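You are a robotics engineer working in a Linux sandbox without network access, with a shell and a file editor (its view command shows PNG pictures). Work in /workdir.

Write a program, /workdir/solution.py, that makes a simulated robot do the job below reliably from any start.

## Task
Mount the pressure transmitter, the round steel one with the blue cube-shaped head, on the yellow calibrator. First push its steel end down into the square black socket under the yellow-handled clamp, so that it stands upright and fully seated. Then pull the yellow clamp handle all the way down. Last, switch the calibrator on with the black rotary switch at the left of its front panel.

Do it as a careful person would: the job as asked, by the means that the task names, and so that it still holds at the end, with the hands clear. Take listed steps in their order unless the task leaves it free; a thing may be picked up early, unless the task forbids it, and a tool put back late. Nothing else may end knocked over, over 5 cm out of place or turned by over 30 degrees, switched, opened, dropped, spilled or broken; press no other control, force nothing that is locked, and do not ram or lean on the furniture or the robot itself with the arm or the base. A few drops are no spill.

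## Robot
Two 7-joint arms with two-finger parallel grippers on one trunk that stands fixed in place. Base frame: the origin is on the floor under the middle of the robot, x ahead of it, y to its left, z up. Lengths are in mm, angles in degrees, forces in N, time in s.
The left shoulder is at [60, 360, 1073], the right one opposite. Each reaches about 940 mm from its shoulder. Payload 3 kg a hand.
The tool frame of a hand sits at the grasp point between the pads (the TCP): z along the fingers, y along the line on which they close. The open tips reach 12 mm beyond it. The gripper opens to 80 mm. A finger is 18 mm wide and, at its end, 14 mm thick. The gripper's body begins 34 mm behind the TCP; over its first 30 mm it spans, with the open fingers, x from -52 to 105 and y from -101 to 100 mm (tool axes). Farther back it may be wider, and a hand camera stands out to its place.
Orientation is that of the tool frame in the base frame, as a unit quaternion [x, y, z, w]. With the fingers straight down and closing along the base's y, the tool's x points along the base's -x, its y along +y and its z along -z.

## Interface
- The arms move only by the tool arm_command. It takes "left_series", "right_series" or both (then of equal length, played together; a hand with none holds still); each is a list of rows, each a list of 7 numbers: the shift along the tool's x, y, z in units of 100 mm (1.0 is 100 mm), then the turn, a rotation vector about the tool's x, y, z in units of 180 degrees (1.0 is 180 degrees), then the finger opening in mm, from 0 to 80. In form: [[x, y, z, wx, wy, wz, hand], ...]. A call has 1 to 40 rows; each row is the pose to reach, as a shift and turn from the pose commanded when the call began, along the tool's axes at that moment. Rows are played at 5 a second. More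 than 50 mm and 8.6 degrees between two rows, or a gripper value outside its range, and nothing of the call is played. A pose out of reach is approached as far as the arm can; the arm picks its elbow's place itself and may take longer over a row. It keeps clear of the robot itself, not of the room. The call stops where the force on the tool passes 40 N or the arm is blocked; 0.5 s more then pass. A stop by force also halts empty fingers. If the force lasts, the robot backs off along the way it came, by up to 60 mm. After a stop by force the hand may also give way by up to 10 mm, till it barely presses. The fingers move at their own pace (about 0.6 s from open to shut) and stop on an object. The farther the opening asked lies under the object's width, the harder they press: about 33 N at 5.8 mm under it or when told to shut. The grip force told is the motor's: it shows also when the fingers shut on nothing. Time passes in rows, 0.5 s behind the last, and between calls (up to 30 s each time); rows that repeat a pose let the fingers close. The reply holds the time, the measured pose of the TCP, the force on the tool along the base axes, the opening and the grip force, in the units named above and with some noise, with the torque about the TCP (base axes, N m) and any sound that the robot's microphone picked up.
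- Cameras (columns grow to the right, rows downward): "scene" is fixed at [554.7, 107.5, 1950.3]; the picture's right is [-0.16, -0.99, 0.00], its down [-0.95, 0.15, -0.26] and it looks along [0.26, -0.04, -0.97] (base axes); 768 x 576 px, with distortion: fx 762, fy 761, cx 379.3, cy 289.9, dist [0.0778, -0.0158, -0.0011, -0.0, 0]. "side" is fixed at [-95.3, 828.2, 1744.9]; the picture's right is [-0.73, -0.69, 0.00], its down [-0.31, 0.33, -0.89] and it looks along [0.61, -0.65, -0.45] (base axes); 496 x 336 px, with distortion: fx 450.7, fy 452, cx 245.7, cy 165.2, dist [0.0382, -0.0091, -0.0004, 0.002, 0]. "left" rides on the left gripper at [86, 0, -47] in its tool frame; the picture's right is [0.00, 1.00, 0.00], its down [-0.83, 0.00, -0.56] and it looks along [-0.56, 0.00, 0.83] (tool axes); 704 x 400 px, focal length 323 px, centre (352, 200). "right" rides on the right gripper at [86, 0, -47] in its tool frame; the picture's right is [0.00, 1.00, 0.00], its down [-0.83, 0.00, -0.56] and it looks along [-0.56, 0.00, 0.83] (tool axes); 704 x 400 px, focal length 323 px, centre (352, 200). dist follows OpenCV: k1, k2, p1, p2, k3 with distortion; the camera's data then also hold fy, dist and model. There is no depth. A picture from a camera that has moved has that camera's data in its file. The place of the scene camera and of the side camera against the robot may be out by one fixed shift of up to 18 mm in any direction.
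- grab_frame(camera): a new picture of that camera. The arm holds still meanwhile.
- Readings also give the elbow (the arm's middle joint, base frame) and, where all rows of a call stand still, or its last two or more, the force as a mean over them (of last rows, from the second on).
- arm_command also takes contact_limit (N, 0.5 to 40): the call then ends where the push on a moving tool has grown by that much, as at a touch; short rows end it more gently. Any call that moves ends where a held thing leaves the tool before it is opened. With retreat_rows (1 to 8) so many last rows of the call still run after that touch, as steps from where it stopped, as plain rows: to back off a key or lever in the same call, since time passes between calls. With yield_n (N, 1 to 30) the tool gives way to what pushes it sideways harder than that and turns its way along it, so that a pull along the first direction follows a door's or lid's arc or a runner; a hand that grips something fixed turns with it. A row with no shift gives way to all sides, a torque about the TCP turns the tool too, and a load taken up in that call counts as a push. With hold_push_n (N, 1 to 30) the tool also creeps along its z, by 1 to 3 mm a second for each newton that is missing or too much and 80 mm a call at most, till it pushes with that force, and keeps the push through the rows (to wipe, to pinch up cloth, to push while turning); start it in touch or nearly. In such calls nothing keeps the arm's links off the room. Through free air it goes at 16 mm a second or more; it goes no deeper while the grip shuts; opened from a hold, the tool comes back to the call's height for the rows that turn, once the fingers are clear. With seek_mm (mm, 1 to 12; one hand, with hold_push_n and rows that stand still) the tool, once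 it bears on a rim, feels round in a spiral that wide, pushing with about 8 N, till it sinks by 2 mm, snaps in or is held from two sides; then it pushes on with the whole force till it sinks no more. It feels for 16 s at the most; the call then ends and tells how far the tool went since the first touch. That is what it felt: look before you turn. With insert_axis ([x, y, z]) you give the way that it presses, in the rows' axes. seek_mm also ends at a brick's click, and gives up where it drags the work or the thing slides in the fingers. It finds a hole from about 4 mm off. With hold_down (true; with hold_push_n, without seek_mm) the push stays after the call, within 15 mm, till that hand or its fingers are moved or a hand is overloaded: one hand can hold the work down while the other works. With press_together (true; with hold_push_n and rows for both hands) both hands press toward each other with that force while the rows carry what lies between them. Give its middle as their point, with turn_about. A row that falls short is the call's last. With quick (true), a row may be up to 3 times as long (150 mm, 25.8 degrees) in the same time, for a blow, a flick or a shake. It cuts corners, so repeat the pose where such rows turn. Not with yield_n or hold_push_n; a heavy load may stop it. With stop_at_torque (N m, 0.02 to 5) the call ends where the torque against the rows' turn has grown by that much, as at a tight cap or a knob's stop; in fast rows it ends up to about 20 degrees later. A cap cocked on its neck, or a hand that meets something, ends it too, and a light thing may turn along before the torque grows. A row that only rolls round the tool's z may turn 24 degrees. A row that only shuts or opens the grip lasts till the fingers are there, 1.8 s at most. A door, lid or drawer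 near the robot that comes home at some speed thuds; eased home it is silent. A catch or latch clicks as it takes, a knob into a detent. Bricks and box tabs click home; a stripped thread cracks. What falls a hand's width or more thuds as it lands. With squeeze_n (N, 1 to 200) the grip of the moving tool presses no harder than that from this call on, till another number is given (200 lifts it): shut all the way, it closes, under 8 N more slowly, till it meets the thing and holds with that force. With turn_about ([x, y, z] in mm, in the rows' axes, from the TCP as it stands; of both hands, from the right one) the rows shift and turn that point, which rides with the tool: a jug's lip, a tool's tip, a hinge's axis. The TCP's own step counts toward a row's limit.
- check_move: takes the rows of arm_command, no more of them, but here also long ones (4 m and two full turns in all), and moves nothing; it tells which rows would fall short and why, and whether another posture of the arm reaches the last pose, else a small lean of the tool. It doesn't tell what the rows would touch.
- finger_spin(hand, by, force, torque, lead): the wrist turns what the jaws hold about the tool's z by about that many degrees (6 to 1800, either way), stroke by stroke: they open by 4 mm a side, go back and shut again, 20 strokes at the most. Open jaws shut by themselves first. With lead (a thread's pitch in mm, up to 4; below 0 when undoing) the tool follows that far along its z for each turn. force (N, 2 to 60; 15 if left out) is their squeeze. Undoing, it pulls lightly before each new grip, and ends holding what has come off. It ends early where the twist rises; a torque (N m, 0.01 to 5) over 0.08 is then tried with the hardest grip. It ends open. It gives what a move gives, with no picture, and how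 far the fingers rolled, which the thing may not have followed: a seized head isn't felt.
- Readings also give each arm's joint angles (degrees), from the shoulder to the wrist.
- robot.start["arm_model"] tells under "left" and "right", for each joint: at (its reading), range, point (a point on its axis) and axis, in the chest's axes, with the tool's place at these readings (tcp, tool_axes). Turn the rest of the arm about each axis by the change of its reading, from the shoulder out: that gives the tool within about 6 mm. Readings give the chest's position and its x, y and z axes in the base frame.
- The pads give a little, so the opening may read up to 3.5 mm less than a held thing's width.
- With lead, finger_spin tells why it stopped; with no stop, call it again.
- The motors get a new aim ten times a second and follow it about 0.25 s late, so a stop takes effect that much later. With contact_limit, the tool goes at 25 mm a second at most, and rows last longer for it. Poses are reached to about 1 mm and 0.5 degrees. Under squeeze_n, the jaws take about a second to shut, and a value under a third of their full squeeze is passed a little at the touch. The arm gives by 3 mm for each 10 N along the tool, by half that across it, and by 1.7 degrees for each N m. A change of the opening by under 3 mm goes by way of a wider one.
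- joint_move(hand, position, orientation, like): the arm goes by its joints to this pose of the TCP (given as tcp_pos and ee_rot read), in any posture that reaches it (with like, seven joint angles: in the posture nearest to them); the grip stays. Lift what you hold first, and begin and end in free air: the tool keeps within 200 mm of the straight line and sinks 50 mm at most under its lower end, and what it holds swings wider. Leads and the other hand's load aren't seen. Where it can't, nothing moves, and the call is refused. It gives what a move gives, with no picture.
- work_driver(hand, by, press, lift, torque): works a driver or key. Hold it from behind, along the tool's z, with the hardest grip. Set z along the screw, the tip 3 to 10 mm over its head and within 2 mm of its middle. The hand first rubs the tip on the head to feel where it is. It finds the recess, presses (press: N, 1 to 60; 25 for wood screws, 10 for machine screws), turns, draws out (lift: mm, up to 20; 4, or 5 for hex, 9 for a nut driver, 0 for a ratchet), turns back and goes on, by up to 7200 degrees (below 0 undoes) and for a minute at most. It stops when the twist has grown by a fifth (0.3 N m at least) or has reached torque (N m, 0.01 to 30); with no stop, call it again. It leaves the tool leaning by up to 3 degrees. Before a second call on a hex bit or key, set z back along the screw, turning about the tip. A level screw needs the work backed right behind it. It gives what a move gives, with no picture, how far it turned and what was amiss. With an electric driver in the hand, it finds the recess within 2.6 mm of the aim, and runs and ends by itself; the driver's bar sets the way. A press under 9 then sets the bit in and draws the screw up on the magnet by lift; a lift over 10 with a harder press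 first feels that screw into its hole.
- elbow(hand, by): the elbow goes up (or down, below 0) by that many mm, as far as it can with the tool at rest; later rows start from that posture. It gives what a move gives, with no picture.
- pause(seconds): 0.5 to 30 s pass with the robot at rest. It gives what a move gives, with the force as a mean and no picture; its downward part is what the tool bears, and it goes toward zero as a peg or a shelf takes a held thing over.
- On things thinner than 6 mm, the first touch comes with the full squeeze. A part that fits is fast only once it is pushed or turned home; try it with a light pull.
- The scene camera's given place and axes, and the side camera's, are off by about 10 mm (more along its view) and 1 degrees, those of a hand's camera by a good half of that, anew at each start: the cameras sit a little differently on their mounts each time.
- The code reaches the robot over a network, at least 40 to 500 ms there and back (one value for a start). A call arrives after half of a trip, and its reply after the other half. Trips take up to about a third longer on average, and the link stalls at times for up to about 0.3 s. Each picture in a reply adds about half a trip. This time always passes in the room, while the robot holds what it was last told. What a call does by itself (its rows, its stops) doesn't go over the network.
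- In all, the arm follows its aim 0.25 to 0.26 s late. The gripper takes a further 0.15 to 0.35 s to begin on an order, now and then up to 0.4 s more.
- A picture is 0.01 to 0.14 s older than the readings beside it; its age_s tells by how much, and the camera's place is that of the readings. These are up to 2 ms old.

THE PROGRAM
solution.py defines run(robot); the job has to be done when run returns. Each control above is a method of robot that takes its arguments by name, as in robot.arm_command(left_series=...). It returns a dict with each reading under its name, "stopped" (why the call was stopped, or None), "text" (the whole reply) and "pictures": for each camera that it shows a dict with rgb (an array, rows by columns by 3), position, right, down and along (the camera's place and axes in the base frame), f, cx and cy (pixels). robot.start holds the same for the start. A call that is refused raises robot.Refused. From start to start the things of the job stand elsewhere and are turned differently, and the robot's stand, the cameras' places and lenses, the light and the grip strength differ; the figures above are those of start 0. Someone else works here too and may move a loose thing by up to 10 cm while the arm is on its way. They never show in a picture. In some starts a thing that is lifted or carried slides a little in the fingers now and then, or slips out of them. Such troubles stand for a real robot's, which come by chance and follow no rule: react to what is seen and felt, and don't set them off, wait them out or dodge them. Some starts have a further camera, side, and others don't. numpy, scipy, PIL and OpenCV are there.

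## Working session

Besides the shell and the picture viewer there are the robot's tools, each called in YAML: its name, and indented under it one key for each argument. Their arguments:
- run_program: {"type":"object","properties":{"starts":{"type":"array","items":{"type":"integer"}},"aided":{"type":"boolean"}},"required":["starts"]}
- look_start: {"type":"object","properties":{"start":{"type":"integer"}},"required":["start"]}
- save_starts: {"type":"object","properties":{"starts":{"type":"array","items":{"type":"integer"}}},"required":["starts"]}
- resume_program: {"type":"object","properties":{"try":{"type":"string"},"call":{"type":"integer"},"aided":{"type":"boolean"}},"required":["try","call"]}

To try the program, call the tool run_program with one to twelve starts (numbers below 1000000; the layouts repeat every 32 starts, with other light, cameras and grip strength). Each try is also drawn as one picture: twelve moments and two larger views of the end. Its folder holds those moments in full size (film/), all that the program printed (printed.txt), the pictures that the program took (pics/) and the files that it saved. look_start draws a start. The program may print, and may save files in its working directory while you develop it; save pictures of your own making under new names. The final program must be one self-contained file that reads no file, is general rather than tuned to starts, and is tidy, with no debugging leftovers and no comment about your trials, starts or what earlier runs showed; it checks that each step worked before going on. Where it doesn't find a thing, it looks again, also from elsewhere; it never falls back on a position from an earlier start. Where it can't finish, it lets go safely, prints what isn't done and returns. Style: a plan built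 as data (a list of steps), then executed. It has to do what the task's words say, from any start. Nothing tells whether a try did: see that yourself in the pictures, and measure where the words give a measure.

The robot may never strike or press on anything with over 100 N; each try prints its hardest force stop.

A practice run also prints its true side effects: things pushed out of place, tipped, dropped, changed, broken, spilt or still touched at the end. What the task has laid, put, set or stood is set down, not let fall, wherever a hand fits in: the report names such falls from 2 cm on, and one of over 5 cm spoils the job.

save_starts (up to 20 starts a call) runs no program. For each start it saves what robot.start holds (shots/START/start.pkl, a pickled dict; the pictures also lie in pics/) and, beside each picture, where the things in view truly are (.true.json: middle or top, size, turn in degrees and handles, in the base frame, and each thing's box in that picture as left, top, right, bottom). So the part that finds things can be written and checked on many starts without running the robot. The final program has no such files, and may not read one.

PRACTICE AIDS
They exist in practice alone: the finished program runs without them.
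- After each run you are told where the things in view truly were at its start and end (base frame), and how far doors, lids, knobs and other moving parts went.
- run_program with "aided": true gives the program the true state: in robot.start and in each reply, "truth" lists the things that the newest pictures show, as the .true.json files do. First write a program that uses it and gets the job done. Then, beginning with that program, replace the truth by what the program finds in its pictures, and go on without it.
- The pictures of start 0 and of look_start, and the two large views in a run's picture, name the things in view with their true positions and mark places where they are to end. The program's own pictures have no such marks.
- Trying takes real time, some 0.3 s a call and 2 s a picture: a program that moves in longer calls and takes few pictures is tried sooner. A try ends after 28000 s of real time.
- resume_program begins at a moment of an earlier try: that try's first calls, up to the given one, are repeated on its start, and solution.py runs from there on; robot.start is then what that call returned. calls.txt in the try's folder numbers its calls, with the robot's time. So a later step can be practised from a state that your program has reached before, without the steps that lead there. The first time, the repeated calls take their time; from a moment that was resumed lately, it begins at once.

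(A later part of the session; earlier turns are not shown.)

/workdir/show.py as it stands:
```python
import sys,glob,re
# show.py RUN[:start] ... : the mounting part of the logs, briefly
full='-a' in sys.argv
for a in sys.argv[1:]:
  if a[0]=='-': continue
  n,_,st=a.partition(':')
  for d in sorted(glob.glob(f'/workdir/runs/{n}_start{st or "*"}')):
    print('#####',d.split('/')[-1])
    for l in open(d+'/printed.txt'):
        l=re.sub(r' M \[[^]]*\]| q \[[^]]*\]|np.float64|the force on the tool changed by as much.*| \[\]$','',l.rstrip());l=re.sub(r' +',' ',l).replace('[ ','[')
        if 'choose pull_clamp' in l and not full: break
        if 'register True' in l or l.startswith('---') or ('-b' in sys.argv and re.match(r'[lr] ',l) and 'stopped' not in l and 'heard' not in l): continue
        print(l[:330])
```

run_program:
  starts: [142,143,144,145,146,147,148,149,150,151,152,153]
  aided: true

```text
start 142: the program ran to its end; ended at 226 s after 137 calls; force stops 0; side effects: none; picture: runs/019_start142/film.png
truly, at the start (base frame, mm): pressure transmitter middle [661.0, 387.0, 898.0], turned -3.0 degrees; transmitter port top [757.0, 233.0, 862.0], turned -45.0 degrees; transmitter clamp middle [806.0, 283.0, 1100.0], turned to 85.0 degrees (shut 0.0, open 85.0); loop calibrator power switch middle [795.0, 377.0, 895.0], turned to -0.0 degrees (shut 0.0, open 70.0); register clamp middle [573.0, 530.0, 1050.0], turned to 85.0 degrees (shut 0.0, open 85.0); register clamp head middle [547.0, 504.0, 1020.0], slid to -0.0 (shut 0.0, open 9.0); coil test contact head middle [406.0, 703.0, 1062.0], slid to -0.0 (shut 0.0, open 9.0); coil test contact middle [430.0, 727.0, 1082.0], turned to 85.0 degrees (shut 0.0, open 85.0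)
truly, at the end (base frame, mm): pressure transmitter middle [758.0, 234.0, 910.0], turned -49.0 degrees; transmitter port top [757.0, 233.0, 862.0], turned -45.0 degrees; transmitter clamp middle [738.0, 214.0, 1011.0], turned to 0.0 degrees (shut 0.0, open 85.0); loop calibrator power switch middle [795.0, 377.0, 895.0], turned to 70.0 degrees (shut 0.0, open 70.0); register clamp middle [573.0, 530.0, 1050.0], turned to 85.0 degrees (shut 0.0, open 85.0); register clamp head middle [547.0, 504.0, 1020.0], slid to -0.0 (shut 0.0, open 9.0); coil test contact head middle [406.0, 703.0, 1062.0], slid to -0.0 (shut 0.0, open 9.0); coil test contact middle [430.0, 727.0, 1082.0], turned to 85.0 degrees (shut 0.0, open 85.0)
truly, parts that move: transmitter clamp turns from 0 (shut) to 85 (open) degrees: 85 at the start, -0 to 85 on the way, 0 at the end; loop calibrator power switch turns from 0 (shut) to 70 (open) degrees: -0 at the start, -0 to 70 on the way, 70 at the end; register clamp turns from 0 (shut) to 85 (open) degrees: 85 at the start, 85 to 85 on the way, 85 at the end; register clamp head slides from 0 (shut) to 9 (open) mm: -0 at the start, -0 to -0 on the way, -0 at the end; coil test contact head slides from 0 (shut) to 9 (open) mm: -0 at the start, -0 to -0 on the way, -0 at the end; coil test contact turns from 0 (shut) to 85 (open) degrees: 85 at the start, 85 to 85 on the way, 85 at the end; transmitter clamp head slides from 0 (shut) to 9 (open) mm: -0 at the start, -0 to 4 on the way, 4 at the end; register drive spindle slides from -1 (shut) to 17 (open) mm: 0 at the start, 0 to 0 on the way, 0 at the end
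is seated and clamped, and the calibrator is on.
-----------------------------------------------------------------------------------------------------------------------------------------------------------------------------------------------------------------------------------------------------------------------------------------------------------------------------------------------------------------------------------------------------------------------------------------------------------------------------------------------------------------------------------------------------------------------------------------------------------------------------------------------------------------------------------------------------------------------------------------------------------------------------------------------------------------------------------------------------------------------------------------------------------------------------------------------------------------------------------------------------------------------------------------------------------------------------------------------------------------------------------------------------------------------------------------------------------------------------------------------------------------------------------------------------------------------------------------------------------------------------------------------------------------------------------------------------------------------------------------------------------------------------------------------------------------------------------------------------------------------------------------------------------------------------------------------------------------------------------------------------------------------------------------------------------------------------------------------------------------------------------------------------------------------------------------------------------------------------------------------------------------------------------------------------------------------------------------------------------------------------------------------------------------------------------------------------------------------------------------------------------------------------------------------------------------------------------------------------------------------------------------------------------------------------------------------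---------------------------------------------------------------------------------------------------

start 143: the program ran to its end; ended at 160 s after 101 calls; force stops 0; side effects: none; picture: runs/019_start143/film.png
truly, at the start (base frame, mm): pressure transmitter middle [644.0, 205.0, 898.0], turned 174.0 degrees; transmitter port top [757.0, 233.0, 862.0], turned -45.0 degrees; transmitter clamp middle [806.0, 283.0, 1100.0], turned to 85.0 degrees (shut 0.0, open 85.0); loop calibrator power switch middle [795.0, 377.0, 895.0], turned to -0.0 degrees (shut 0.0, open 70.0); register clamp middle [573.0, 530.0, 1050.0], turned to 85.0 degrees (shut 0.0, open 85.0); register clamp head middle [547.0, 504.0, 1020.0], slid to -0.0 (shut 0.0, open 9.0); coil test contact middle [430.0, 727.0, 1082.0], turned to 85.0 degrees (shut 0.0, open 85.0); coil test contact head middle [406.0, 703.0, 1062.0], slid to -0.0 (shut 0.0, open 9.0); transmitter clamp head middle [782.0, 259.0, 1070.0], slid to -0.0 (shut 0.0, open 9.0)
truly, at the end (base frame, mm): pressure transmitter middle [758.0, 234.0, 910.0], turned 136.0 degrees; transmitter port top [757.0, 233.0, 862.0], turned -45.0 degrees; transmitter clamp middle [738.0, 214.0, 1011.0], turned to 0.0 degrees (shut 0.0, open 85.0); loop calibrator power switch middle [795.0, 377.0, 895.0], turned to 70.0 degrees (shut 0.0, open 70.0); register clamp middle [573.0, 530.0, 1050.0], turned to 85.0 degrees (shut 0.0, open 85.0)
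truly, parts that move: transmitter clamp turns from 0 (shut) to 85 (open) degrees: 85 at the start, -0 to 85 on the way, 0 at the end; loop calibrator power switch turns from 0 (shut) to 70 (open) degrees: -0 at the start, -0 to 70 on the way, 70 at the end; register clamp turns from 0 (shut) to 85 (open) degrees: 85 at the start, 85 to 85 on the way, 85 at the end; register clamp head slides from 0 (shut) to 9 (open) mm: -0 at the start, -0 to -0 on the way, -0 at the end; coil test contact turns from 0 (shut) to 85 (open) degrees: 85 at the start, 85 to 85 on the way, 85 at the end; coil test contact head slides from 0 (shut) to 9 (open) mm: -0 at the start, -0 to -0 on the way, -0 at the end; transmitter clamp head slides from 0 (shut) to 9 (open) mm: -0 at the start, -0 to 4 on the way, 4 at the end; loop pressure dial turns from 0 (shut) to 180 (open) degrees: -0 at the start, -0 to -0 on the way, -0 at the end
is seated and clamped, and the calibrator is on.
----------------------------------------------------------------------------------------------------------------------------------------------------------------------------------------------------------------------------------------------------------------------------------------------------------------------------------------------------------------------------------------------------------------------------------------------------------------------------------------------------------------------------------------------------------------------------------------------------------------------------------------------------------------------------------------------------------------------------------------------------------------------------------------------------------------------------------------------------------------------------------------------------------------------------------------------------------------------------------------------------------------------------------------------------------------------------------------------------------------------------------------------------------------------------------------------------------------------------------------------------------------------------------------------------------------------------------------------------------------------------------------------------------------------------------------------------------------------------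----------------------------------------------------------------------------------------------------------------------------------------------------------------------------------------------------------------------------------------------------------------------------------------------------------------------------------------------------------------------------------------------------------------------------------------------------------------------------------------------------------------------------------------------------------------------------------------------------------------------------------------------------------------------------------------------------------------------------------------------------------------------------------------------------------------------------------------------------------------------------------------------------------------------------------------------------------------------------------------------------------------------------------------------------------------------

start 144: the program ran to its end; ended at 172 s after 96 calls; force stops 0; side effects: none; picture: runs/019_start144/film.png
truly, at the start (base frame, mm): pressure transmitter middle [890.0, -23.0, 898.0], turned 129.0 degrees; transmitter port top [898.0, 92.0, 862.0], turned -45.0 degrees; transmitter clamp middle [947.0, 141.0, 1100.0], turned to 85.0 degrees (shut 0.0, open 85.0); loop calibrator power switch middle [936.0, 236.0, 895.0], turned to -0.0 degrees (shut 0.0, open 70.0); register clamp middle [714.0, 389.0, 1050.0], turned to 85.0 degrees (shut 0.0, open 85.0); register clamp head middle [688.0, 363.0, 1020.0], slid to -0.0 (shut 0.0, open 9.0); coil test contact head middle [548.0, 562.0, 1062.0], slid to -0.0 (shut 0.0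, open 9.0)
truly, at the end (base frame, mm): pressure transmitter middle [898.0, 92.0, 910.0], turned -150.0 degrees; transmitter port top [898.0, 92.0, 862.0], turned -45.0 degrees; transmitter clamp middle [879.0, 73.0, 1011.0], turned to 0.0 degrees (shut 0.0, open 85.0); loop calibrator power switch middle [936.0, 236.0, 895.0], turned to 70.0 degrees (shut 0.0, open 70.0); coil test contact head middle [548.0, 562.0, 1062.0], slid to -0.0 (shut 0.0, open 9.0); coil test contact middle [572.0, 586.0, 1082.0], turned to 85.0 degrees (shut 0.0, open 85.0)
truly, parts that move: transmitter clamp turns from 0 (shut) to 85 (open) degrees: 85 at the start, -0 to 85 on the way, 0 at the end; loop calibrator power switch turns from 0 (shut) to 70 (open) degrees: -0 at the start, -0 to 70 on the way, 70 at the end; register clamp turns from 0 (shut) to 85 (open) degrees: 85 at the start, 85 to 85 on the way, 85 at the end; register clamp head slides from 0 (shut) to 9 (open) mm: -0 at the start, -0 to -0 on the way, -0 at the end; coil test contact head slides from 0 (shut) to 9 (open) mm: -0 at the start, -0 to -0 on the way, -0 at the end; transmitter clamp head slides from 0 (shut) to 9 (open) mm: -0 at the start, -0 to 4 on the way, 3.9 at the end; register drive spindle slides from -1 (shut) to 17 (open) mm: 0 at the start, 0 to 0 on the way, 0 at the end; loop pressure dial turns from 0 (shut) to 180 (open) degrees: -0 at the start, -0 to -0 on the way, -0 at the end
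is seated and clamped, and the calibrator is on.
-----------------------------------------------------------------------------------------------------------------------------------------------------------------------------------------------------------------------------------------------------------------------------------------------------------------------------------------------------------------------------------------------------------------------------------------------------------------------------------------------------------------------------------------------------------------------------------------------------------------------------------------------------------------------------------------------------------------------------------------------------------------------------------------------------------------------------------------------------------------------------------------------------------------------------------------------------------------------------------------------------------------------------------------------------------------------------------------------------------------------------------------------------------------------------------------------------------------------------------------------------------------------------------------------------------------------------------------------------------------------------------------------------------------------------------------------------------------------------------------------------------------------------------------------------------------------------------------------------------------------------------------------------------------------------------------------------------------------------------------------------------------------------------------------------------------------------------------------------------------------------------------------------------------------------------------------------------------------------------------------------------------------------------------------------------------------------------------------------------------------------------------------------------------------------------------------------------------------------------------------------------------------------------------------------------------------------------------------------------------------------------------------------------------------------------------------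---------------------------------------------------------------------------------------------------

start 145: the program ran to its end; ended at 198 s after 94 calls; force stops 0; side effects: none; picture: runs/019_start145/film.png
truly, at the start (base frame, mm): pressure transmitter middle [840.0, 49.0, 898.0], turned -127.0 degrees; transmitter port top [898.0, 92.0, 862.0], turned -45.0 degrees; transmitter clamp middle [948.0, 141.0, 1100.0], turned to 85.0 degrees (shut 0.0, open 85.0); loop calibrator power switch middle [936.0, 236.0, 895.0], turned to -0.0 degrees (shut 0.0, open 70.0); register clamp middle [714.0, 389.0, 1050.0], turned to 85.0 degrees (shut 0.0, open 85.0); register clamp head middle [688.0, 363.0, 1020.0], slid to -0.0 (shut 0.0, open 9.0); coil test contact head middle [548.0, 562.0, 1062.0], slid to -0.0 (shut 0.0, open 9.0); coil test contact middle [572.0, 586.0, 1082.0], turned to 85.0 degrees (shut 0.0, open 85.0)
truly, at the end (base frame, mm): pressure transmitter middle [897.0, 92.0, 910.0], turned -75.0 degrees; transmitter port top [898.0, 92.0, 862.0], turned -45.0 degrees; transmitter clamp middle [879.0, 73.0, 1011.0], turned to -0.0 degrees (shut 0.0, open 85.0); loop calibrator power switch middle [936.0, 236.0, 895.0], turned to 70.0 degrees (shut 0.0, open 70.0); coil test contact head middle [548.0, 562.0, 1062.0], slid to -0.0 (shut 0.0, open 9.0); coil test contact middle [572.0, 586.0, 1082.0], turned to 85.0 degrees (shut 0.0, open 85.0)
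truly, parts that move: transmitter clamp turns from 0 (shut) to 85 (open) degrees: 85 at the start, -0 to 85 on the way, -0 at the end; loop calibrator power switch turns from 0 (shut) to 70 (open) degrees: -0 at the start, -0 to 70 on the way, 70 at the end; register clamp turns from 0 (shut) to 85 (open) degrees: 85 at the start, 85 to 85 on the way, 85 at the end; register clamp head slides from 0 (shut) to 9 (open) mm: -0 at the start, -0 to -0 on the way, -0 at the end; coil test contact head slides from 0 (shut) to 9 (open) mm: -0 at the start, -0 to -0 on the way, -0 at the end; coil test contact turns from 0 (shut) to 85 (open) degrees: 85 at the start, 85 to 85 on the way, 85 at the end; transmitter clamp head slides from 0 (shut) to 9 (open) mm: -0 at the start, -0 to 4.2 on the way, 4.1 at the end; register drive spindle slides from -1 (shut) to 17 (open) mm: 0 at the start, 0 to 0 on the way, 0 at the end
is seated and clamped, and the calibrator is on.
---------------------------------------------------------------------------------------------------------------------------------------------------------------------------------------------------------------------------------------------------------------------------------------------------------------------------------------------------------------------------------------------------------------------------------------------------------------------------------------------------------------------------------------------------------------------------------------------------------------------------------------------------------------------------------------------------------------------------------------------------------------------------------------------------------------------------------------------------------------------------------------------------------------------------------------------------------------------------------------------------------------------------------------------------------------------------------------------------------------------------------------------------------------------------------------------------------------------------------------------------------------------------------------------------------------------------------------------------------------------------------------------------------------------------------------------------------------------------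-----------------------------------------------------------------------------------------------------------------------------------------------------------------------------------------------------------------------------------------------------------------------------------------------------------------------------------------------------------------------------------------------------------------------------------------------------------------------------------------------------------------------------------------------------------------------------------------------------------------------------------------------------------------------------------------------------------------------------------------------------------------------------------------------------------------------------------------------------------------------------------------------------------------------------------------------------------------------------------------------------------------------------------------------------------------------

start 146: the program ran to its end; ended at 154 s after 96 calls; force stops 0; side effects: none; picture: runs/019_start146/film.png
truly, at the start (base frame, mm): pressure transmitter middle [617.0, 91.0, 898.0], turned -155.0 degrees; transmitter port top [757.0, 233.0, 862.0], turned -45.0 degrees; transmitter clamp middle [806.0, 283.0, 1100.0], turned to 85.0 degrees (shut 0.0, open 85.0); loop calibrator power switch middle [795.0, 377.0, 895.0], turned to -0.0 degrees (shut 0.0, open 70.0); register clamp middle [573.0, 530.0, 1050.0], turned to 85.0 degrees (shut 0.0, open 85.0); register clamp head middle [547.0, 504.0, 1020.0], slid to -0.0 (shut 0.0, open 9.0); transmitter clamp head middle [782.0, 259.0, 1070.0], slid to -0.0 (shut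 0.0, open 9.0)
truly, at the end (base frame, mm): pressure transmitter middle [757.0, 233.0, 910.0], turned -45.0 degrees; transmitter port top [757.0, 233.0, 862.0], turned -45.0 degrees; transmitter clamp middle [738.0, 214.0, 1011.0], turned to 0.0 degrees (shut 0.0, open 85.0); loop calibrator power switch middle [795.0, 377.0, 895.0], turned to 70.0 degrees (shut 0.0, open 70.0); register clamp middle [573.0, 530.0, 1050.0], turned to 85.0 degrees (shut 0.0, open 85.0); register clamp head middle [547.0, 504.0, 1020.0], slid to -0.0 (shut 0.0, open 9.0); coil test contact head middle [406.0, 703.0, 1062.0], slid to -0.0 (shut 0.0, open 9.0); coil test contact middle [430.0, 727.0, 1082.0], turned to 85.0 degrees (shut 0.0, open 85.0)
truly, parts that move: transmitter clamp turns from 0 (shut) to 85 (open) degrees: 85 at the start, -0 to 85 on the way, 0 at the end; loop calibrator power switch turns from 0 (shut) to 70 (open) degrees: -0 at the start, -0 to 70 on the way, 70 at the end; register clamp turns from 0 (shut) to 85 (open) degrees: 85 at the start, 85 to 85 on the way, 85 at the end; register clamp head slides from 0 (shut) to 9 (open) mm: -0 at the start, -0 to -0 on the way, -0 at the end; transmitter clamp head slides from 0 (shut) to 9 (open) mm: -0 at the start, -0 to 4 on the way, 4 at the end; loop pressure dial turns from 0 (shut) to 180 (open) degrees: -0 at the start, -0 to -0 on the way, -0 at the end; register run button slides from 0 (shut) to 4 (open) mm: -0 at the start, -0 to -0 on the way, -0 at the end; register drive spindle slides from -1 (shut) to 17 (open) mm: 0 at the start, 0 to 0 on the way, 0 at the end
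is seated and clamped, and the calibrator is on.
-----------------------------------------------------------------------------------------------------------------------------------------------------------------------------------------------------------------------------------------------------------------------------------------------------------------------------------------------------------------------------------------------------------------------------------------------------------------------------------------------------------------------------------------------------------------------------------------------------------------------------------------------------------------------------------------------------------------------------------------------------------------------------------------------------------------------------------------------------------------------------------------------------------------------------------------------------------------------------------------------------------------------------------------------------------------------------------------------------------------------------------------------------------------------------------------------------------------------------------------------------------------------------------------------------------------------------------------------------------------------------------------------------------------------------------------------------------------------------------------------------------------------------------------------------------------------------------------------------------------------------------------------------------------------------------------------------------------------------------------------------------------------------------------------------------------------------------------------------------------------------------------------------------------------------------------------------------------------------------------------------------------------------------------------------------------------------------------------------------------------------------------------------------------------------------------------------------------------------------------------------------------------------------------------------------------------------------------------------------------------------------------------------------------------------------------------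---------------------------------------------------------------------------------------------------

start 147: the program ran to its end; ended at 165 s after 98 calls; force stops 0; side effects: none; picture: runs/019_start147/film.png
truly, at the start (base frame, mm): pressure transmitter middle [741.0, 260.0, 898.0], turned 69.0 degrees; transmitter port top [686.0, 304.0, 862.0], turned -45.0 degrees; transmitter clamp middle [735.0, 354.0, 1100.0], turned to 85.0 degrees (shut 0.0, open 85.0); loop calibrator power switch middle [724.0, 448.0, 895.0], turned to -0.0 degrees (shut 0.0, open 70.0); register clamp middle [502.0, 601.0, 1050.0], turned to 85.0 degrees (shut 0.0, open 85.0); register clamp head middle [476.0, 575.0, 1020.0], slid to -0.0 (shut 0.0, open 9.0); transmitter clamp head middle [711.0, 330.0, 1070.0], slid to -0.0 (shut 0.0, open 9.0)
truly, at the end (base frame, mm): pressure transmitter middle [686.0, 304.0, 910.0], turned 45.0 degrees; transmitter port top [686.0, 304.0, 862.0], turned -45.0 degrees; transmitter clamp middle [667.0, 285.0, 1011.0], turned to 0.0 degrees (shut 0.0, open 85.0); loop calibrator power switch middle [724.0, 448.0, 895.0], turned to 70.0 degrees (shut 0.0, open 70.0); register clamp middle [502.0, 601.0, 1050.0], turned to 85.0 degrees (shut 0.0, open 85.0); register clamp head middle [476.0, 575.0, 1020.0], slid to -0.0 (shut 0.0, open 9.0)
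truly, parts that move: transmitter clamp turns from 0 (shut) to 85 (open) degrees: 85 at the start, -0 to 85 on the way, 0 at the end; loop calibrator power switch turns from 0 (shut) to 70 (open) degrees: -0 at the start, -0 to 70 on the way, 70 at the end; register clamp turns from 0 (shut) to 85 (open) degrees: 85 at the start, 85 to 85 on the way, 85 at the end; register clamp head slides from 0 (shut) to 9 (open) mm: -0 at the start, -0 to -0 on the way, -0 at the end; transmitter clamp head slides from 0 (shut) to 9 (open) mm: -0 at the start, -0 to 4 on the way, 4 at the end; loop pressure dial turns from 0 (shut) to 180 (open) degrees: -0 at the start, -0 to -0 on the way, -0 at the end; register run button slides from 0 (shut) to 4 (open) mm: -0 at the start, -0 to -0 on the way, -0 at the end; register drive spindle slides from -1 (shut) to 17 (open) mm: 0 at the start, 0 to 0 on the way, 0 at the end
is seated and clamped, and the calibrator is on.
---------------------------------------------------------------------------------------------------------------------------------------------------------------------------------------------------------------------------------------------------------------------------------------------------------------------------------------------------------------------------------------------------------------------------------------------------------------------------------------------------------------------------------------------------------------------------------------------------------------------------------------------------------------------------------------------------------------------------------------------------------------------------------------------------------------------------------------------------------------------------------------------------------------------------------------------------------------------------------------------------------------------------------------------------------------------------------------------------------------------------------------------------------------------------------------------------------------------------------------------------------------------------------------------------------------------------------------------------------------------------------------------------------------------------------------------------------------------------------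-----------------------------------------------------------------------------------------------------------------------------------------------------------------------------------------------------------------------------------------------------------------------------------------------------------------------------------------------------------------------------------------------------------------------------------------------------------------------------------------------------------------------------------------------------------------------------------------------------------------------------------------------------------------------------------------------------------------------------------------------------------------------------------------------------------------------------------------------------------------------------------------------------------------------------------------------------------------------------------------------------------------------------------------------------------------

start 148: the program ran to its end; ended at 167 s after 101 calls; force stops 0; side effects: none; picture: runs/019_start148/film.png
truly, at the start (base frame, mm): pressure transmitter middle [711.0, -268.0, 898.0], turned -34.0 degrees; transmitter port top [700.0, -420.0, 862.0], turned -90.0 degrees; transmitter clamp middle [770.0, -420.0, 1100.0], turned to 85.0 degrees (shut 0.0, open 85.0); loop calibrator power switch middle [829.0, -345.0, 895.0], turned to -0.0 degrees (shut 0.0, open 70.0)
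truly, at the end (base frame, mm): pressure transmitter middle [700.0, -420.0, 910.0], turned -75.0 degrees; transmitter port top [700.0, -420.0, 862.0], turned -90.0 degrees; transmitter clamp middle [673.0, -420.0, 1011.0], turned to 0.0 degrees (shut 0.0, open 85.0); loop calibrator power switch middle [829.0, -345.0, 895.0], turned to 70.0 degrees (shut 0.0, open 70.0)
truly, parts that move: transmitter clamp turns from 0 (shut) to 85 (open) degrees: 85 at the start, -0 to 85 on the way, 0 at the end; loop calibrator power switch turns from 0 (shut) to 70 (open) degrees: -0 at the start, -0 to 70 on the way, 70 at the end; coil test contact head slides from 0 (shut) to 9 (open) mm: -0 at the start, -0 to -0 on the way, -0 at the end; coil test contact turns from 0 (shut) to 85 (open) degrees: 85 at the start, 85 to 85 on the way, 85 at the end; transmitter clamp head slides from 0 (shut) to 9 (open) mm: -0 at the start, -0 to 4 on the way, 4 at the end; loop pressure dial turns from 0 (shut) to 180 (open) degrees: -0 at the start, -0 to -0 on the way, -0 at the end; register clamp head slides from 0 (shut) to 9 (open) mm: -0 at the start, -0 to -0 on the way, -0 at the end; register clamp turns from 0 (shut) to 85 (open) degrees: 85 at the start, 85 to 85 on the way, 85 at the end
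is seated and clamped, and the calibrator is on.
-----------------------------------------------------------------------------------------------------------------------------------------------------------------------------------------------------------------------------------------------------------------------------------------------------------------------------------------------------------------------------------------------------------------------------------------------------------------------------------------------------------------------------------------------------------------------------------------------------------------------------------------------------------------------------------------------------------------------------------------------------------------------------------------------------------------------------------------------------------------------------------------------------------------------------------------------------------------------------------------------------------------------------------------------------------------------------------------------------------------------------------------------------------------------------------------------------------------------------------------------------------------------------------------------------------------------------------------------------------------------------------------------------------------------------------------------------------------------------------------------------------------------------------------------------------------------------------------------------------------------------------------------------------------------------------------------------------------------------------------------------------------------------------------------------------------------------------------------------------------------------------------------------------------------------------------------------------------------------------------------------------------------------------------------------------------------------------------------------------------------------------------------------------------------------------------------------------------------------------------------------------------------------------------------------------------------------------------------------------------------------------------------------------------------------------------------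---------------------------------------------------------------------------------------------------

start 149: the program ran to its end; ended at 173 s after 98 calls; force stops 0; side effects: none; picture: runs/019_start149/film.png
truly, at the start (base frame, mm): pressure transmitter middle [629.0, 170.0, 898.0], turned 161.0 degrees; transmitter port top [792.0, 198.0, 862.0], turned -45.0 degrees; transmitter clamp middle [841.0, 247.0, 1100.0], turned to 85.0 degrees (shut 0.0, open 85.0); loop calibrator power switch middle [830.0, 342.0, 895.0], turned to -0.0 degrees (shut 0.0, open 70.0); register clamp middle [608.0, 495.0, 1050.0], turned to 85.0 degrees (shut 0.0, open 85.0); register clamp head middle [582.0, 469.0, 1020.0], slid to -0.0 (shut 0.0, open 9.0); coil test contact head middle [441.0, 668.0, 1062.0], slid to -0.0 (shut 0.0, open 9.0)
truly, at the end (base frame, mm): pressure transmitter middle [793.0, 199.0, 910.0], turned 135.0 degrees; transmitter port top [792.0, 198.0, 862.0], turned -45.0 degrees; transmitter clamp middle [773.0, 179.0, 1011.0], turned to 0.0 degrees (shut 0.0, open 85.0); loop calibrator power switch middle [830.0, 342.0, 895.0], turned to 69.9 degrees (shut 0.0, open 70.0); coil test contact head middle [441.0, 668.0, 1062.0], slid to -0.0 (shut 0.0, open 9.0); coil test contact middle [466.0, 692.0, 1082.0], turned to 85.0 degrees (shut 0.0, open 85.0); register clamp middle [608.0, 495.0, 1050.0], turned to 85.0 degrees (shut 0.0, open 85.0); register clamp head middle [582.0, 469.0, 1020.0], slid to -0.0 (shut 0.0, open 9.0)
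truly, parts that move: transmitter clamp turns from 0 (shut) to 85 (open) degrees: 85 at the start, -0 to 85 on the way, 0 at the end; loop calibrator power switch turns from 0 (shut) to 70 (open) degrees: -0 at the start, -0 to 69.9 on the way, 69.9 at the end; register clamp turns from 0 (shut) to 85 (open) degrees: 85 at the start, 85 to 85 on the way, 85 at the end; register clamp head slides from 0 (shut) to 9 (open) mm: -0 at the start, -0 to -0 on the way, -0 at the end; coil test contact head slides from 0 (shut) to 9 (open) mm: -0 at the start, -0 to -0 on the way, -0 at the end; transmitter clamp head slides from 0 (shut) to 9 (open) mm: -0 at the start, -0 to 4 on the way, 4 at the end; register drive spindle slides from -1 (shut) to 17 (open) mm: 0 at the start, 0 to 0 on the way, 0 at the end; register run button slides from 0 (shut) to 4 (open) mm: -0 at the start, -0 to -0 on the way, -0 at the end
is seated and clamped, and the calibrator is on.
-------------------------------------------------------------------------------------------------------------------------------------------------------------------------------------------------------------------------------------------------------------------------------------------------------------------------------------------------------------------------------------------------------------------------------------------------------------------------------------------------------------------------------------------------------------------------------------------------------------------------------------------------------------------------------------------------------------------------------------------------------------------------------------------------------------------------------------------------------------------------------------------------------------------------------------------------------------------------------------------------------------------------------------------------------------------------------------------------------------------------------------------------------------------------------------------------------------------------------------------------------------------------------------------------------------------------------------------------------------------------------------------------------------------------------------------------------------------------------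-------------------------------------------------------------------------------------------------------------------------------------------------------------------------------------------------------------------------------------------------------------------------------------------------------------------------------------------------------------------------------------------------------------------------------------------------------------------------------------------------------------------------------------------------------------------------------------------------------------------------------------------------------------------------------------------------------------------------------------------------------------------------------------------------------------------------------------------------------------------------------------------------------------------------------------------------------------------------------------------------------------------------------------------------------------------

start 150: the program ran to its end; ended at 192 s after 95 calls; force stops 0; side effects: none; picture: runs/019_start150/film.png
truly, at the start (base frame, mm): pressure transmitter middle [438.0, 455.0, 898.0], turned 21.0 degrees; transmitter port top [721.0, 269.0, 862.0], turned -45.0 degrees; transmitter clamp middle [771.0, 318.0, 1100.0], turned to 85.0 degrees (shut 0.0, open 85.0); loop calibrator power switch middle [759.0, 413.0, 895.0], turned to -0.0 degrees (shut 0.0, open 70.0); register clamp middle [537.0, 566.0, 1050.0], turned to 85.0 degrees (shut 0.0, open 85.0); register clamp head middle [511.0, 539.0, 1020.0], slid to -0.0 (shut 0.0, open 9.0)
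truly, at the end (base frame, mm): pressure transmitter middle [720.0, 269.0, 910.0], turned -45.0 degrees; transmitter port top [721.0, 269.0, 862.0], turned -45.0 degrees; transmitter clamp middle [702.0, 250.0, 1011.0], turned to 0.0 degrees (shut 0.0, open 85.0); loop calibrator power switch middle [759.0, 413.0, 895.0], turned to 70.0 degrees (shut 0.0, open 70.0); register clamp middle [537.0, 566.0, 1050.0], turned to 85.0 degrees (shut 0.0, open 85.0); register clamp head middle [511.0, 539.0, 1020.0], slid to -0.0 (shut 0.0, open 9.0); coil test contact middle [395.0, 763.0, 1082.0], turned to 85.0 degrees (shut 0.0, open 85.0)
truly, parts that move: transmitter clamp turns from 0 (shut) to 85 (open) degrees: 85 at the start, -0 to 85 on the way, 0 at the end; loop calibrator power switch turns from 0 (shut) to 70 (open) degrees: -0 at the start, -0 to 70 on the way, 70 at the end; register clamp turns from 0 (shut) to 85 (open) degrees: 85 at the start, 85 to 85 on the way, 85 at the end; register clamp head slides from 0 (shut) to 9 (open) mm: -0 at the start, -0 to -0 on the way, -0 at the end; transmitter clamp head slides from 0 (shut) to 9 (open) mm: -0 at the start, -0 to 4 on the way, 4 at the end; loop pressure dial turns from 0 (shut) to 180 (open) degrees: -0 at the start, -0 to -0 on the way, -0 at the end; register run button slides from 0 (shut) to 4 (open) mm: -0 at the start, -0 to -0 on the way, -0 at the end; register drive spindle slides from -1 (shut) to 17 (open) mm: 0 at the start, 0 to 0 on the way, 0 at the end
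is seated and clamped, and the calibrator is on.
-----------------------------------------------------------------------------------------------------------------------------------------------------------------------------------------------------------------------------------------------------------------------------------------------------------------------------------------------------------------------------------------------------------------------------------------------------------------------------------------------------------------------------------------------------------------------------------------------------------------------------------------------------------------------------------------------------------------------------------------------------------------------------------------------------------------------------------------------------------------------------------------------------------------------------------------------------------------------------------------------------------------------------------------------------------------------------------------------------------------------------------------------------------------------------------------------------------------------------------------------------------------------------------------------------------------------------------------------------------------------------------------------------------------------------------------------------------------------------------------------------------------------------------------------------------------------------------------------------------------------------------------------------------------------------------------------------------------------------------------------------------------------------------------------------------------------------------------------------------------------------------------------------------------------------------------------------------------------------------------------------------------------------------------------------------------------------------------------------------------------------------------------------------------------------------------------------------------------------------------------------------------------------------------------------------------------------------------------------------------------------------------------------------------------------------------------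---------------------------------------------------------------------------------------------------

start 151: the program ran to its end; ended at 183 s after 100 calls; force stops 0; side effects: none; picture: runs/019_start151/film.png
truly, at the start (base frame, mm): pressure transmitter middle [523.0, 199.0, 898.0], turned 162.0 degrees; transmitter port top [757.0, 233.0, 862.0], turned -45.0 degrees; transmitter clamp middle [806.0, 283.0, 1100.0], turned to 85.0 degrees (shut 0.0, open 85.0); loop calibrator power switch middle [795.0, 377.0, 895.0], turned to -0.0 degrees (shut 0.0, open 70.0); register clamp middle [573.0, 530.0, 1050.0], turned to 85.0 degrees (shut 0.0, open 85.0); register clamp head middle [547.0, 504.0, 1020.0], slid to -0.0 (shut 0.0, open 9.0); coil test contact head middle [406.0, 703.0, 1062.0], slid to -0.0 (shut 0.0, open 9.0); coil test contact middle [430.0, 727.0, 1082.0], turned to 85.0 degrees (shut 0.0, open 85.0); meter register middle [730.0, 657.0, 1623.0], turned -43.0 degrees
truly, at the end (base frame, mm): pressure transmitter middle [756.0, 233.0, 910.0], turned 135.0 degrees; transmitter port top [757.0, 233.0, 862.0], turned -45.0 degrees; transmitter clamp middle [738.0, 214.0, 1011.0], turned to 0.0 degrees (shut 0.0, open 85.0); loop calibrator power switch middle [795.0, 377.0, 895.0], turned to 70.0 degrees (shut 0.0, open 70.0); register clamp middle [573.0, 530.0, 1050.0], turned to 85.0 degrees (shut 0.0, open 85.0); register clamp head middle [547.0, 504.0, 1020.0], slid to -0.0 (shut 0.0, open 9.0); coil test contact middle [430.0, 727.0, 1082.0], turned to 85.0 degrees (shut 0.0, open 85.0)
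truly, parts that move: transmitter clamp turns from 0 (shut) to 85 (open) degrees: 85 at the start, -0 to 85 on the way, 0 at the end; loop calibrator power switch turns from 0 (shut) to 70 (open) degrees: -0 at the start, -0 to 70 on the way, 70 at the end; register clamp turns from 0 (shut) to 85 (open) degrees: 85 at the start, 85 to 85 on the way, 85 at the end; register clamp head slides from 0 (shut) to 9 (open) mm: -0 at the start, -0 to -0 on the way, -0 at the end; coil test contact head slides from 0 (shut) to 9 (open) mm: -0 at the start, -0 to -0 on the way, -0 at the end; coil test contact turns from 0 (shut) to 85 (open) degrees: 85 at the start, 85 to 85 on the way, 85 at the end; transmitter clamp head slides from 0 (shut) to 9 (open) mm: -0 at the start, -0 to 4 on the way, 4 at the end; loop pressure dial turns from 0 (shut) to 180 (open) degrees: -0 at the start, -0 to -0 on the way, -0 at the end
is seated and clamped, and the calibrator is on.
----------------------------------------------------------------------------------------------------------------------------------------------------------------------------------------------------------------------------------------------------------------------------------------------------------------------------------------------------------------------------------------------------------------------------------------------------------------------------------------------------------------------------------------------------------------------------------------------------------------------------------------------------------------------------------------------------------------------------------------------------------------------------------------------------------------------------------------------------------------------------------------------------------------------------------------------------------------------------------------------------------------------------------------------------------------------------------------------------------------------------------------------------------------------------------------------------------------------------------------------------------------------------------------------------------------------------------------------------------------------------------------------------------------------------------------------------------------------------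----------------------------------------------------------------------------------------------------------------------------------------------------------------------------------------------------------------------------------------------------------------------------------------------------------------------------------------------------------------------------------------------------------------------------------------------------------------------------------------------------------------------------------------------------------------------------------------------------------------------------------------------------------------------------------------------------------------------------------------------------------------------------------------------------------------------------------------------------------------------------------------------------------------------------------------------------------------------------------------------------------------------------------------------------------------------

start 152: the program ran to its end; ended at 167 s after 103 calls; force stops 0; side effects: none; picture: runs/019_start152/film.png
truly, at the start (base frame, mm): pressure transmitter middle [656.0, -279.0, 898.0], turned -6.0 degrees; transmitter port top [700.0, -370.0, 862.0], turned -90.0 degrees; transmitter clamp middle [770.0, -370.0, 1100.0], turned to 85.0 degrees (shut 0.0, open 85.0); loop calibrator power switch middle [829.0, -295.0, 895.0], turned to -0.0 degrees (shut 0.0, open 70.0)
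truly, at the end (base frame, mm): pressure transmitter middle [700.0, -369.0, 910.0], turned -14.0 degrees; transmitter port top [700.0, -370.0, 862.0], turned -90.0 degrees; transmitter clamp middle [673.0, -370.0, 1011.0], turned to 0.0 degrees (shut 0.0, open 85.0); loop calibrator power switch middle [829.0, -295.0, 895.0], turned to 70.0 degrees (shut 0.0, open 70.0)
truly, parts that move: transmitter clamp turns from 0 (shut) to 85 (open) degrees: 85 at the start, -0 to 85 on the way, 0 at the end; loop calibrator power switch turns from 0 (shut) to 70 (open) degrees: -0 at the start, -0 to 70 on the way, 70 at the end; coil test contact head slides from 0 (shut) to 9 (open) mm: -0 at the start, -0 to -0 on the way, -0 at the end; transmitter clamp head slides from 0 (shut) to 9 (open) mm: -0 at the start, -0 to 4.1 on the way, 4.1 at the end; loop pressure dial turns from 0 (shut) to 180 (open) degrees: -0 at the start, -0 to -0 on the way, -0 at the end; register clamp head slides from 0 (shut) to 9 (open) mm: -0 at the start, -0 to -0 on the way, -0 at the end; register clamp turns from 0 (shut) to 85 (open) degrees: 85 at the start, 85 to 85 on the way, 85 at the end; register drive spindle slides from -1 (shut) to 17 (open) mm: 0 at the start, 0 to 0 on the way, 0 at the end
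is seated and clamped, and the calibrator is on.
-----------------------------------------------------------------------------------------------------------------------------------------------------------------------------------------------------------------------------------------------------------------------------------------------------------------------------------------------------------------------------------------------------------------------------------------------------------------------------------------------------------------------------------------------------------------------------------------------------------------------------------------------------------------------------------------------------------------------------------------------------------------------------------------------------------------------------------------------------------------------------------------------------------------------------------------------------------------------------------------------------------------------------------------------------------------------------------------------------------------------------------------------------------------------------------------------------------------------------------------------------------------------------------------------------------------------------------------------------------------------------------------------------------------------------------------------------------------------------------------------------------------------------------------------------------------------------------------------------------------------------------------------------------------------------------------------------------------------------------------------------------------------------------------------------------------------------------------------------------------------------------------------------------------------------------------------------------------------------------------------------------------------------------------------------------------------------------------------------------------------------------------------------------------------------------------------------------------------------------------------------------------------------------------------------------------------------------------------------------------------------------------------------------------------------------------------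---------------------------------------------------------------------------------------------------

start 153: the program ran to its end; ended at 215 s after 137 calls; force stops 0; side effects: none; picture: runs/019_start153/film.png
truly, at the start (base frame, mm): pressure transmitter middle [719.0, 25.0, 898.0], turned -23.0 degrees; transmitter port top [800.0, -70.0, 862.0], turned -90.0 degrees; transmitter clamp middle [870.0, -70.0, 1100.0], turned to 85.0 degrees (shut 0.0, open 85.0); loop calibrator power switch middle [929.0, 5.0, 895.0], turned to -0.0 degrees (shut 0.0, open 70.0)
truly, at the end (base frame, mm): pressure transmitter middle [800.0, -70.0, 910.0], turned -90.0 degrees; transmitter port top [800.0, -70.0, 862.0], turned -90.0 degrees; transmitter clamp middle [773.0, -70.0, 1011.0], turned to 0.0 degrees (shut 0.0, open 85.0); loop calibrator power switch middle [929.0, 5.0, 895.0], turned to 70.0 degrees (shut 0.0, open 70.0)
truly, parts that move: transmitter clamp turns from 0 (shut) to 85 (open) degrees: 85 at the start, -0 to 85 on the way, 0 at the end; loop calibrator power switch turns from 0 (shut) to 70 (open) degrees: -0 at the start, -0 to 70 on the way, 70 at the end; transmitter clamp head slides from 0 (shut) to 9 (open) mm: -0 at the start, -0 to 4 on the way, 4 at the end; loop pressure dial turns from 0 (shut) to 180 (open) degrees: -0 at the start, -0 to -0 on the way, -0 at the end; logger read button slides from 0 (shut) to 4 (open) mm: -0 at the start, -0 to -0 on the way, -0 at the end; register clamp head slides from 0 (shut) to 9 (open) mm: -0 at the start, -0 to -0 on the way, -0 at the end; register clamp turns from 0 (shut) to 85 (open) degrees: 85 at the start, 85 to 85 on the way, 85 at the end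; register run button slides from 0 (shut) to 4 (open) mm: -0 at the start, -0 to -0 on the way, -0 at the end
is seated and clamped, and the calibrator is on.
--------------------------------------------------------------------------------------------------------------------------------------------------------------------------------------------------------------------------------------------------------------------------------------------------------------------------------------------------------------------------------------------------------------------------------------------------------------------------------------------------------------------------------------------------------------------------------------------------------------------------------------------------------------------------------------------------------------------------------------------------------------------------------------------------------------------------------------------------------------------------------------------------------------------------------------------------------------------------------------------------------------------------------------------------------------------------------------------------------------------------------------------------------------------------------------------------------------------------------------------------------------------------------------------------------------------------------------------------------------------------------------------------------------------------------------------------------------------------------------------------------------------------------------------------------------------------------------------------------------------------------------------------------------------------------------------------------------------------------------------------------------------------------------------------------------------------------------------------------------------------------------------------------------------------------------------------------------------------------------------------------------------------------------------------------------------------------------------------------------------------------------------------------------------------------------------------------------------------------------------------------------------------------------------------------------------------------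------------------------------------------------------------------------------------------------------------------------------------------------------------------------------------------------------------------
```

```bash
cd /workdir && for s in 142 153; do python show.py 019:$s -a -b | cut -c1-220; done; grep -h ":" runs/019_*/printed.txt | grep -E "^(find|seat|pull|switch|see|take|Not)" | sort | uniq -c
```

```text
##### 019_start142
 [5] search [41.9 176.6 0.3] tilt 0.0 yaw -137 | true centre [40.8 176.3 49.3] tilt 0 yaw -138 ERR [1.1 0.2 -1. ]
 [7] search [41.4 176.6 0.9] tilt 0.1 yaw -137 | true centre [40.7 176.8 48.7] tilt 0 yaw -138 ERR [0.7 -0.1 0.2]
 [7] clutter [[-161, 194, -121, 290, 60], [-161, 346, -113, 450, 60], [-137, -262, -105, -198, 80], [103, -430, 199, -406, 60], [-161, 346, -129, 426, 100], [-153, 234, -137, 250, 70], [-137, -246, -105, -198, 100], [103
 choose plan_transfer ('left', (32.0), 17.0, 7.1)
 [8] follow [42.7 177.2 0.8] tilt 0.1 yaw -135 | true centre [40.8 176.6 48.3] tilt 0 yaw -138 ERR [1.9 0.6 0.5]
 [9] follow [42. 177.1 1.3] tilt 0.1 yaw -135 | true centre [40.7 176.6 48.2] tilt 0 yaw -138 ERR [1.2 0.6 1.1]
 [10] held [38.8 176. 47.4] tilt 0.5 yaw -151 | true centre [38.6 175.9 94.2] tilt 0 yaw -152 ERR [0.5 0.2 1.3]
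l send2<deliver t 61.1 p [13.2 134.7 130.9] F [-0. 0.6 0.3] w 0.0 22.2 ['stopped in row 3 (left hand): the held thing left the tool; the commanded pose is now the measured one']
seat the transmitter in the socket: the transmitter has slipped out of the fingers
 [14] search [28.8 152.1 0.1] tilt 0.0 yaw -157 | true centre [27.3 151.8 48.2] tilt 0 yaw -154 ERR [1.4 0.4 -0.1]
 [16] search [27.9 152. 1. ] tilt 0.1 yaw -157 | true centre [27.4 151.8 48.4] tilt 0 yaw -154 ERR [0.5 0.3 0.5]
 [16] clutter [[-161, 194, -121, 298, 60], [-161, 346, -113, 450, 60], [-137, -262, -105, -198, 80], [95, -430, 199, -406, 60], [-161, 346, -129, 434, 100], [-153, 242, -137, 274, 70], [-137, -246, -105, -198, 100], [103
 choose plan_transfer ('left', (36.4), 17.0, 2.6)
 [17] follow [29. 152.8 1.1] tilt 0.0 yaw -155 | true centre [27.5 151.7 48.3] tilt 0 yaw -154 ERR [1.6 1.1 0.8]
 [18] follow [29. 152.8 1.3] tilt 0.0 yaw -153 | true centre [27.5 151.6 48.2] tilt 0 yaw -154 ERR [1.5 1.2 1.1]
 [19] held [28.6 152.5 47.7] tilt 0.5 yaw -157 | true centre [29.5 152.5 94.1] tilt 0 yaw -157 ERR [-0.5 0.2 1.5]
 [20] held [-0.9 0.5 46.7] tilt 0.8 yaw -176 | true centre [-0.2 -0.5 93. ] tilt 0 yaw -180 ERR [-0.1 0.9 1.7]
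 [21] held [0.9 -0.9 46.8] tilt 0.2 yaw 176 | true centre [0.5 -1.2 92.9] tilt 1 yaw 176 ERR [0.2 0.3 1.9]
l send2<lower t 136.2 p [0.2 -1. 97.6] F [0.5 0.5 0.2] w 29.9 37.1 ["stopped in row 7 (left hand): 
 [22] held [1.7 -0.9 13.9] tilt 0.7 yaw 176 | true centre [0.8 -1.2 59.8] tilt 1 yaw 176 ERR [0.3 0.3 2.1]
 [23] follow [2.4 -1. 13.1] tilt 0.1 yaw 175 | true centre [1.3 -0.5 59.8] tilt 0 yaw 176 ERR [1.1 -0.6 1.3]
 choose pull_clamp ('left', (41.5), 35.5, 0.5)
l send2<pull_clamp t 175.0 p [-104.8 -0.2 169.5] F [0.6 -0.9 2.5] w 28.3 1.3 ['heard: click', "stopped in row 29 (left hand): 
 [25] lever_angle 85.0 true 0.0
 choose switch_on ('left', (32.7), 12.7, 1.5)
l send2<switch_on t 211.1 p [126.3 116.7 90.1] F [-0.9 2.8 5.5] w 79.4 0.0 ['heard: click']
 [28] switch_angle 40.0 true 70.0
 [30] follow [2.6 -3.1 12.1] tilt 0.0 yaw 179 | true centre [1.4 -0.4 60. ] tilt 0 yaw 176 ERR [1.2 -2.7 0.1]
 [31] lever_angle 85.0 true 0.0
 [32] switch_angle 25.0 true 70.0
Done: the transmitter is seated and clamped, and the calibrator is on.
##### 019_start153
 [5] search [-80.3 95.9 0.3] tilt 0.0 yaw -115 | true centre [-81. 94.1 51.6] tilt 0 yaw -113 ERR [0.7 1.8 -3.3]
 [7] search [-81. 96. 0.6] tilt 0.0 yaw -114 | true centre [-82.5 94.2 50.4] tilt 0 yaw -113 ERR [1.5 1.8 -1.8]
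 [7] clutter [[-169, 194, -129, 274, 60], [-161, 402, -113, 490, 60], [-137, -302, -121, -278, 90], [95, -422, 111, -406, 68], [127, -430, 199, -406, 60], [-161, 194, -145, 234, 80], [-153, 242, -137, 266, 70], [-153, 40
 choose plan_transfer ('right', (34.9), 14.3, 2.2)
 [8] follow [-81.5 96.2 1. ] tilt 0.0 yaw -113 | true centre [-82.3 93.8 49.8] tilt 0 yaw -113 ERR [0.9 2.4 -0.8]
 [9] follow [-81.7 95.7 1.2] tilt 0.0 yaw -113 | true centre [-82.4 93.8 49.7] tilt 0 yaw -113 ERR [0.7 1.9 -0.5]
 [10] held [-81.3 95.1 48.8] tilt 0.1 yaw -114 | true centre [-81.4 93.9 96.7] tilt 0 yaw -114 ERR [0.1 1.3 0. ]
r send2<deliver t 51.7 p [-45.4 53.6 131.9] F [-0.5 1.4 -0. ] w 0.1 15.2 ['stopped in row 5 (right hand): the held thing left the tool; the commanded pose is now the measured one']
seat the transmitter in the socket: the transmitter has slipped out of the fingers
 [14] search [-57.7 69.2 -0.2] tilt 0.0 yaw -132 | true centre [-59.4 67.2 49.6] tilt 0 yaw -131 ERR [1.7 1.9 -1.8]
 [16] search [-58.2 69. 0.7] tilt 0.0 yaw -131 | true centre [-59. 67.7 49.7] tilt 0 yaw -131 ERR [0.8 1.3 -1. ]
 [16] clutter [[-161, 194, -129, 274, 60], [-161, 394, -121, 450, 60], [-137, -294, -121, -278, 88], [103, -422, 119, -406, 80], [127, -430, 199, -406, 60], [-161, 202, -145, 226, 80], [-153, 234, -137, 250, 80], [-137, 
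 choose plan_transfer ('right', (35.1), 14.3, 1.9)
 [17] follow [-57.9 69.7 0.9] tilt 0.1 yaw -131 | true centre [-59. 67.7 49.3] tilt 0 yaw -131 ERR [1.1 2. -0.4]
 [18] follow [-58.1 69.3 1. ] tilt 0.0 yaw -131 | true centre [-59. 67.9 49.4] tilt 0 yaw -131 ERR [1. 1.4 -0.4]
 [19] held [-58.9 68.1 47.1] tilt 0.3 yaw -131 | true centre [-59. 66.9 94.4] tilt 0 yaw -131 ERR [0.2 1.4 0.8]
 [20] held [-1.3 0.8 47.5] tilt 0.5 yaw 180 | true centre [-1.7 0.1 95.5] tilt 0 yaw -180 ERR [0.7 0.5 0. ]
 [21] held [-0. 0.4 47.2] tilt 0.1 yaw 180 | true centre [-0.7 0.1 95.5] tilt 0 yaw -180 ERR [0.7 0.2 -0.3]
r send2<lower t 114.8 p [0.8 0.1 96.7] F [0.1 0. -0.6] w 30.1 19.9 ["stopped in row 9 (right hand): 
 [22] held [-0.6 0.4 13.5] tilt 0.5 yaw 180 | true centre [-0.5 0.3 61.3] tilt 0 yaw -180 ERR [0.3 0.1 0.2]
 [23] follow [1.4 0.4 12.6] tilt 0.0 yaw -180 | true centre [-0.6 -0.9 61.2] tilt 0 yaw -180 ERR [2.1 1.3 -0.6]
 choose pull_clamp ('right', (40.7), 31.5, 1.2)
r send2<pull_clamp t 157.3 p [-105.2 2. 168.5] F [2.3 2.9 1.8] w 29.0 1.7 ['heard: click', "stopped in row 30 (right hand): 
 [25] lever_angle 85.0 true 0.0
 choose switch_on ('left', (23.0), 12.7, 1.5)
l send2<switch_on t 198.3 p [126.6 116.2 90.4] F [0. 2.2 4.7] w 78.8 0.0 ['heard: click']
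 [30] switch_angle 35.0 true 70.0
 [32] follow [1.1 -0.8 12. ] tilt 0.0 yaw 180 | true centre [-0.1 0.2 60.8] tilt 0 yaw 180 ERR [1.2 -0.9 -0.8]
 [33] lever_angle 85.0 true 0.0
 [34] switch_angle 30.0 true 70.0
Done: the transmitter is seated and clamped, and the calibrator is on.
      2 seat the transmitter in the socket: the transmitter has slipped out of the fingers
```

```bash
cd /workdir; grep -h "switch_angle" runs/01[459]_*/printed.txt | awk '{print $3,$5}' | sort | uniq -c; grep -h "lever_angle" runs/01[459]_*/printed.txt | awk '{print $3,$5}' | sort | uniq -c; cat work/moved.py; python work/moved.py '019*' | tail -15
```

```text
      1 25.0 69.9
      5 25.0 70.0
      1 30.0 69.7
     11 30.0 70.0
      1 35.0 69.7
      2 35.0 69.9
     24 35.0 70.0
      1 40.0 69.9
      7 40.0 70.0
      1 45.0 70.0
      1 84.75 0.0
      2 85.0 -0.0
     51 85.0 0.0
from data import *
for name,n,L,F in logs(sys.argv[1]):
    seen={};out=[]
    for k,e in enumerate(L):
        if 'truth' not in e[3]: continue
        for t in things(e[3]):
            if t['name'] in('data logger','meter register','pressure transmitter'):
                c=place(np.linalg.inv(F),t['centre']);old=seen.setdefault(t['name'],[])
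                if t['name']=='pressure transmitter':
                    if old and np.linalg.norm(c-old[-1])>5 and not any(x[0] in('check_load',) for x in L[:k+1]): out.append(f'T {old[-1]}->{c} at {k} {e[0]}')
                    old.append(c)
                elif c[2]<200 and not any(np.linalg.norm(c-o)<4 for o in old): old.append(c)
    print(name,*out,{k[:5]:[o[:2].round().astype(int).tolist() for o in v] for k,v in seen.items() if k[0]!='p'})
019_start142 {'data ': [[-140, -81], [-120, -221]], 'meter': [[-143, 240], [-139, 390]]}
019_start143 {'meter': [[-144, 240], [-139, 390]], 'data ': [[-141, -315]]}
019_start144 {'meter': [[-144, 240], [-139, 390]], 'data ': [[-140, -170], [-120, -310]]}
019_start145 {'meter': [[-144, 240], [-139, 390], [-153, 245]], 'data ': [[-207, -240], [-187, -380]]}
019_start146 {'meter': [[-143, 240], [-139, 390]], 'data ': [[-140, -173], [-120, -313]]}
019_start147 {'meter': [[-144, 240], [-139, 390]], 'data ': [[-141, -179], [-120, -319]]}
019_start148 {'data ': [[-140, -179], [-120, -319]], 'meter': [[-143, 240], [-138, 390]]}
019_start149 {'meter': [[-144, 240], [-139, 390]], 'data ': [[-140, -305]]}
019_start150 {'data ': [[-140, -65], [-120, -204]], 'meter': [[-144, 240], [-138, 390]]}
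019_start151 {'meter': [[-144, 240], [-139, 390]], 'data ': [[-141, -86], [-120, -226]]}
019_start152 {'data ': [[-140, -53], [-120, -193]], 'meter': [[-143, 240], [-138, 390]]}
019_start153 {'data ': [[-140, -159], [-120, -299]], 'meter': [[-143, 240], [-138, 390]]}
```

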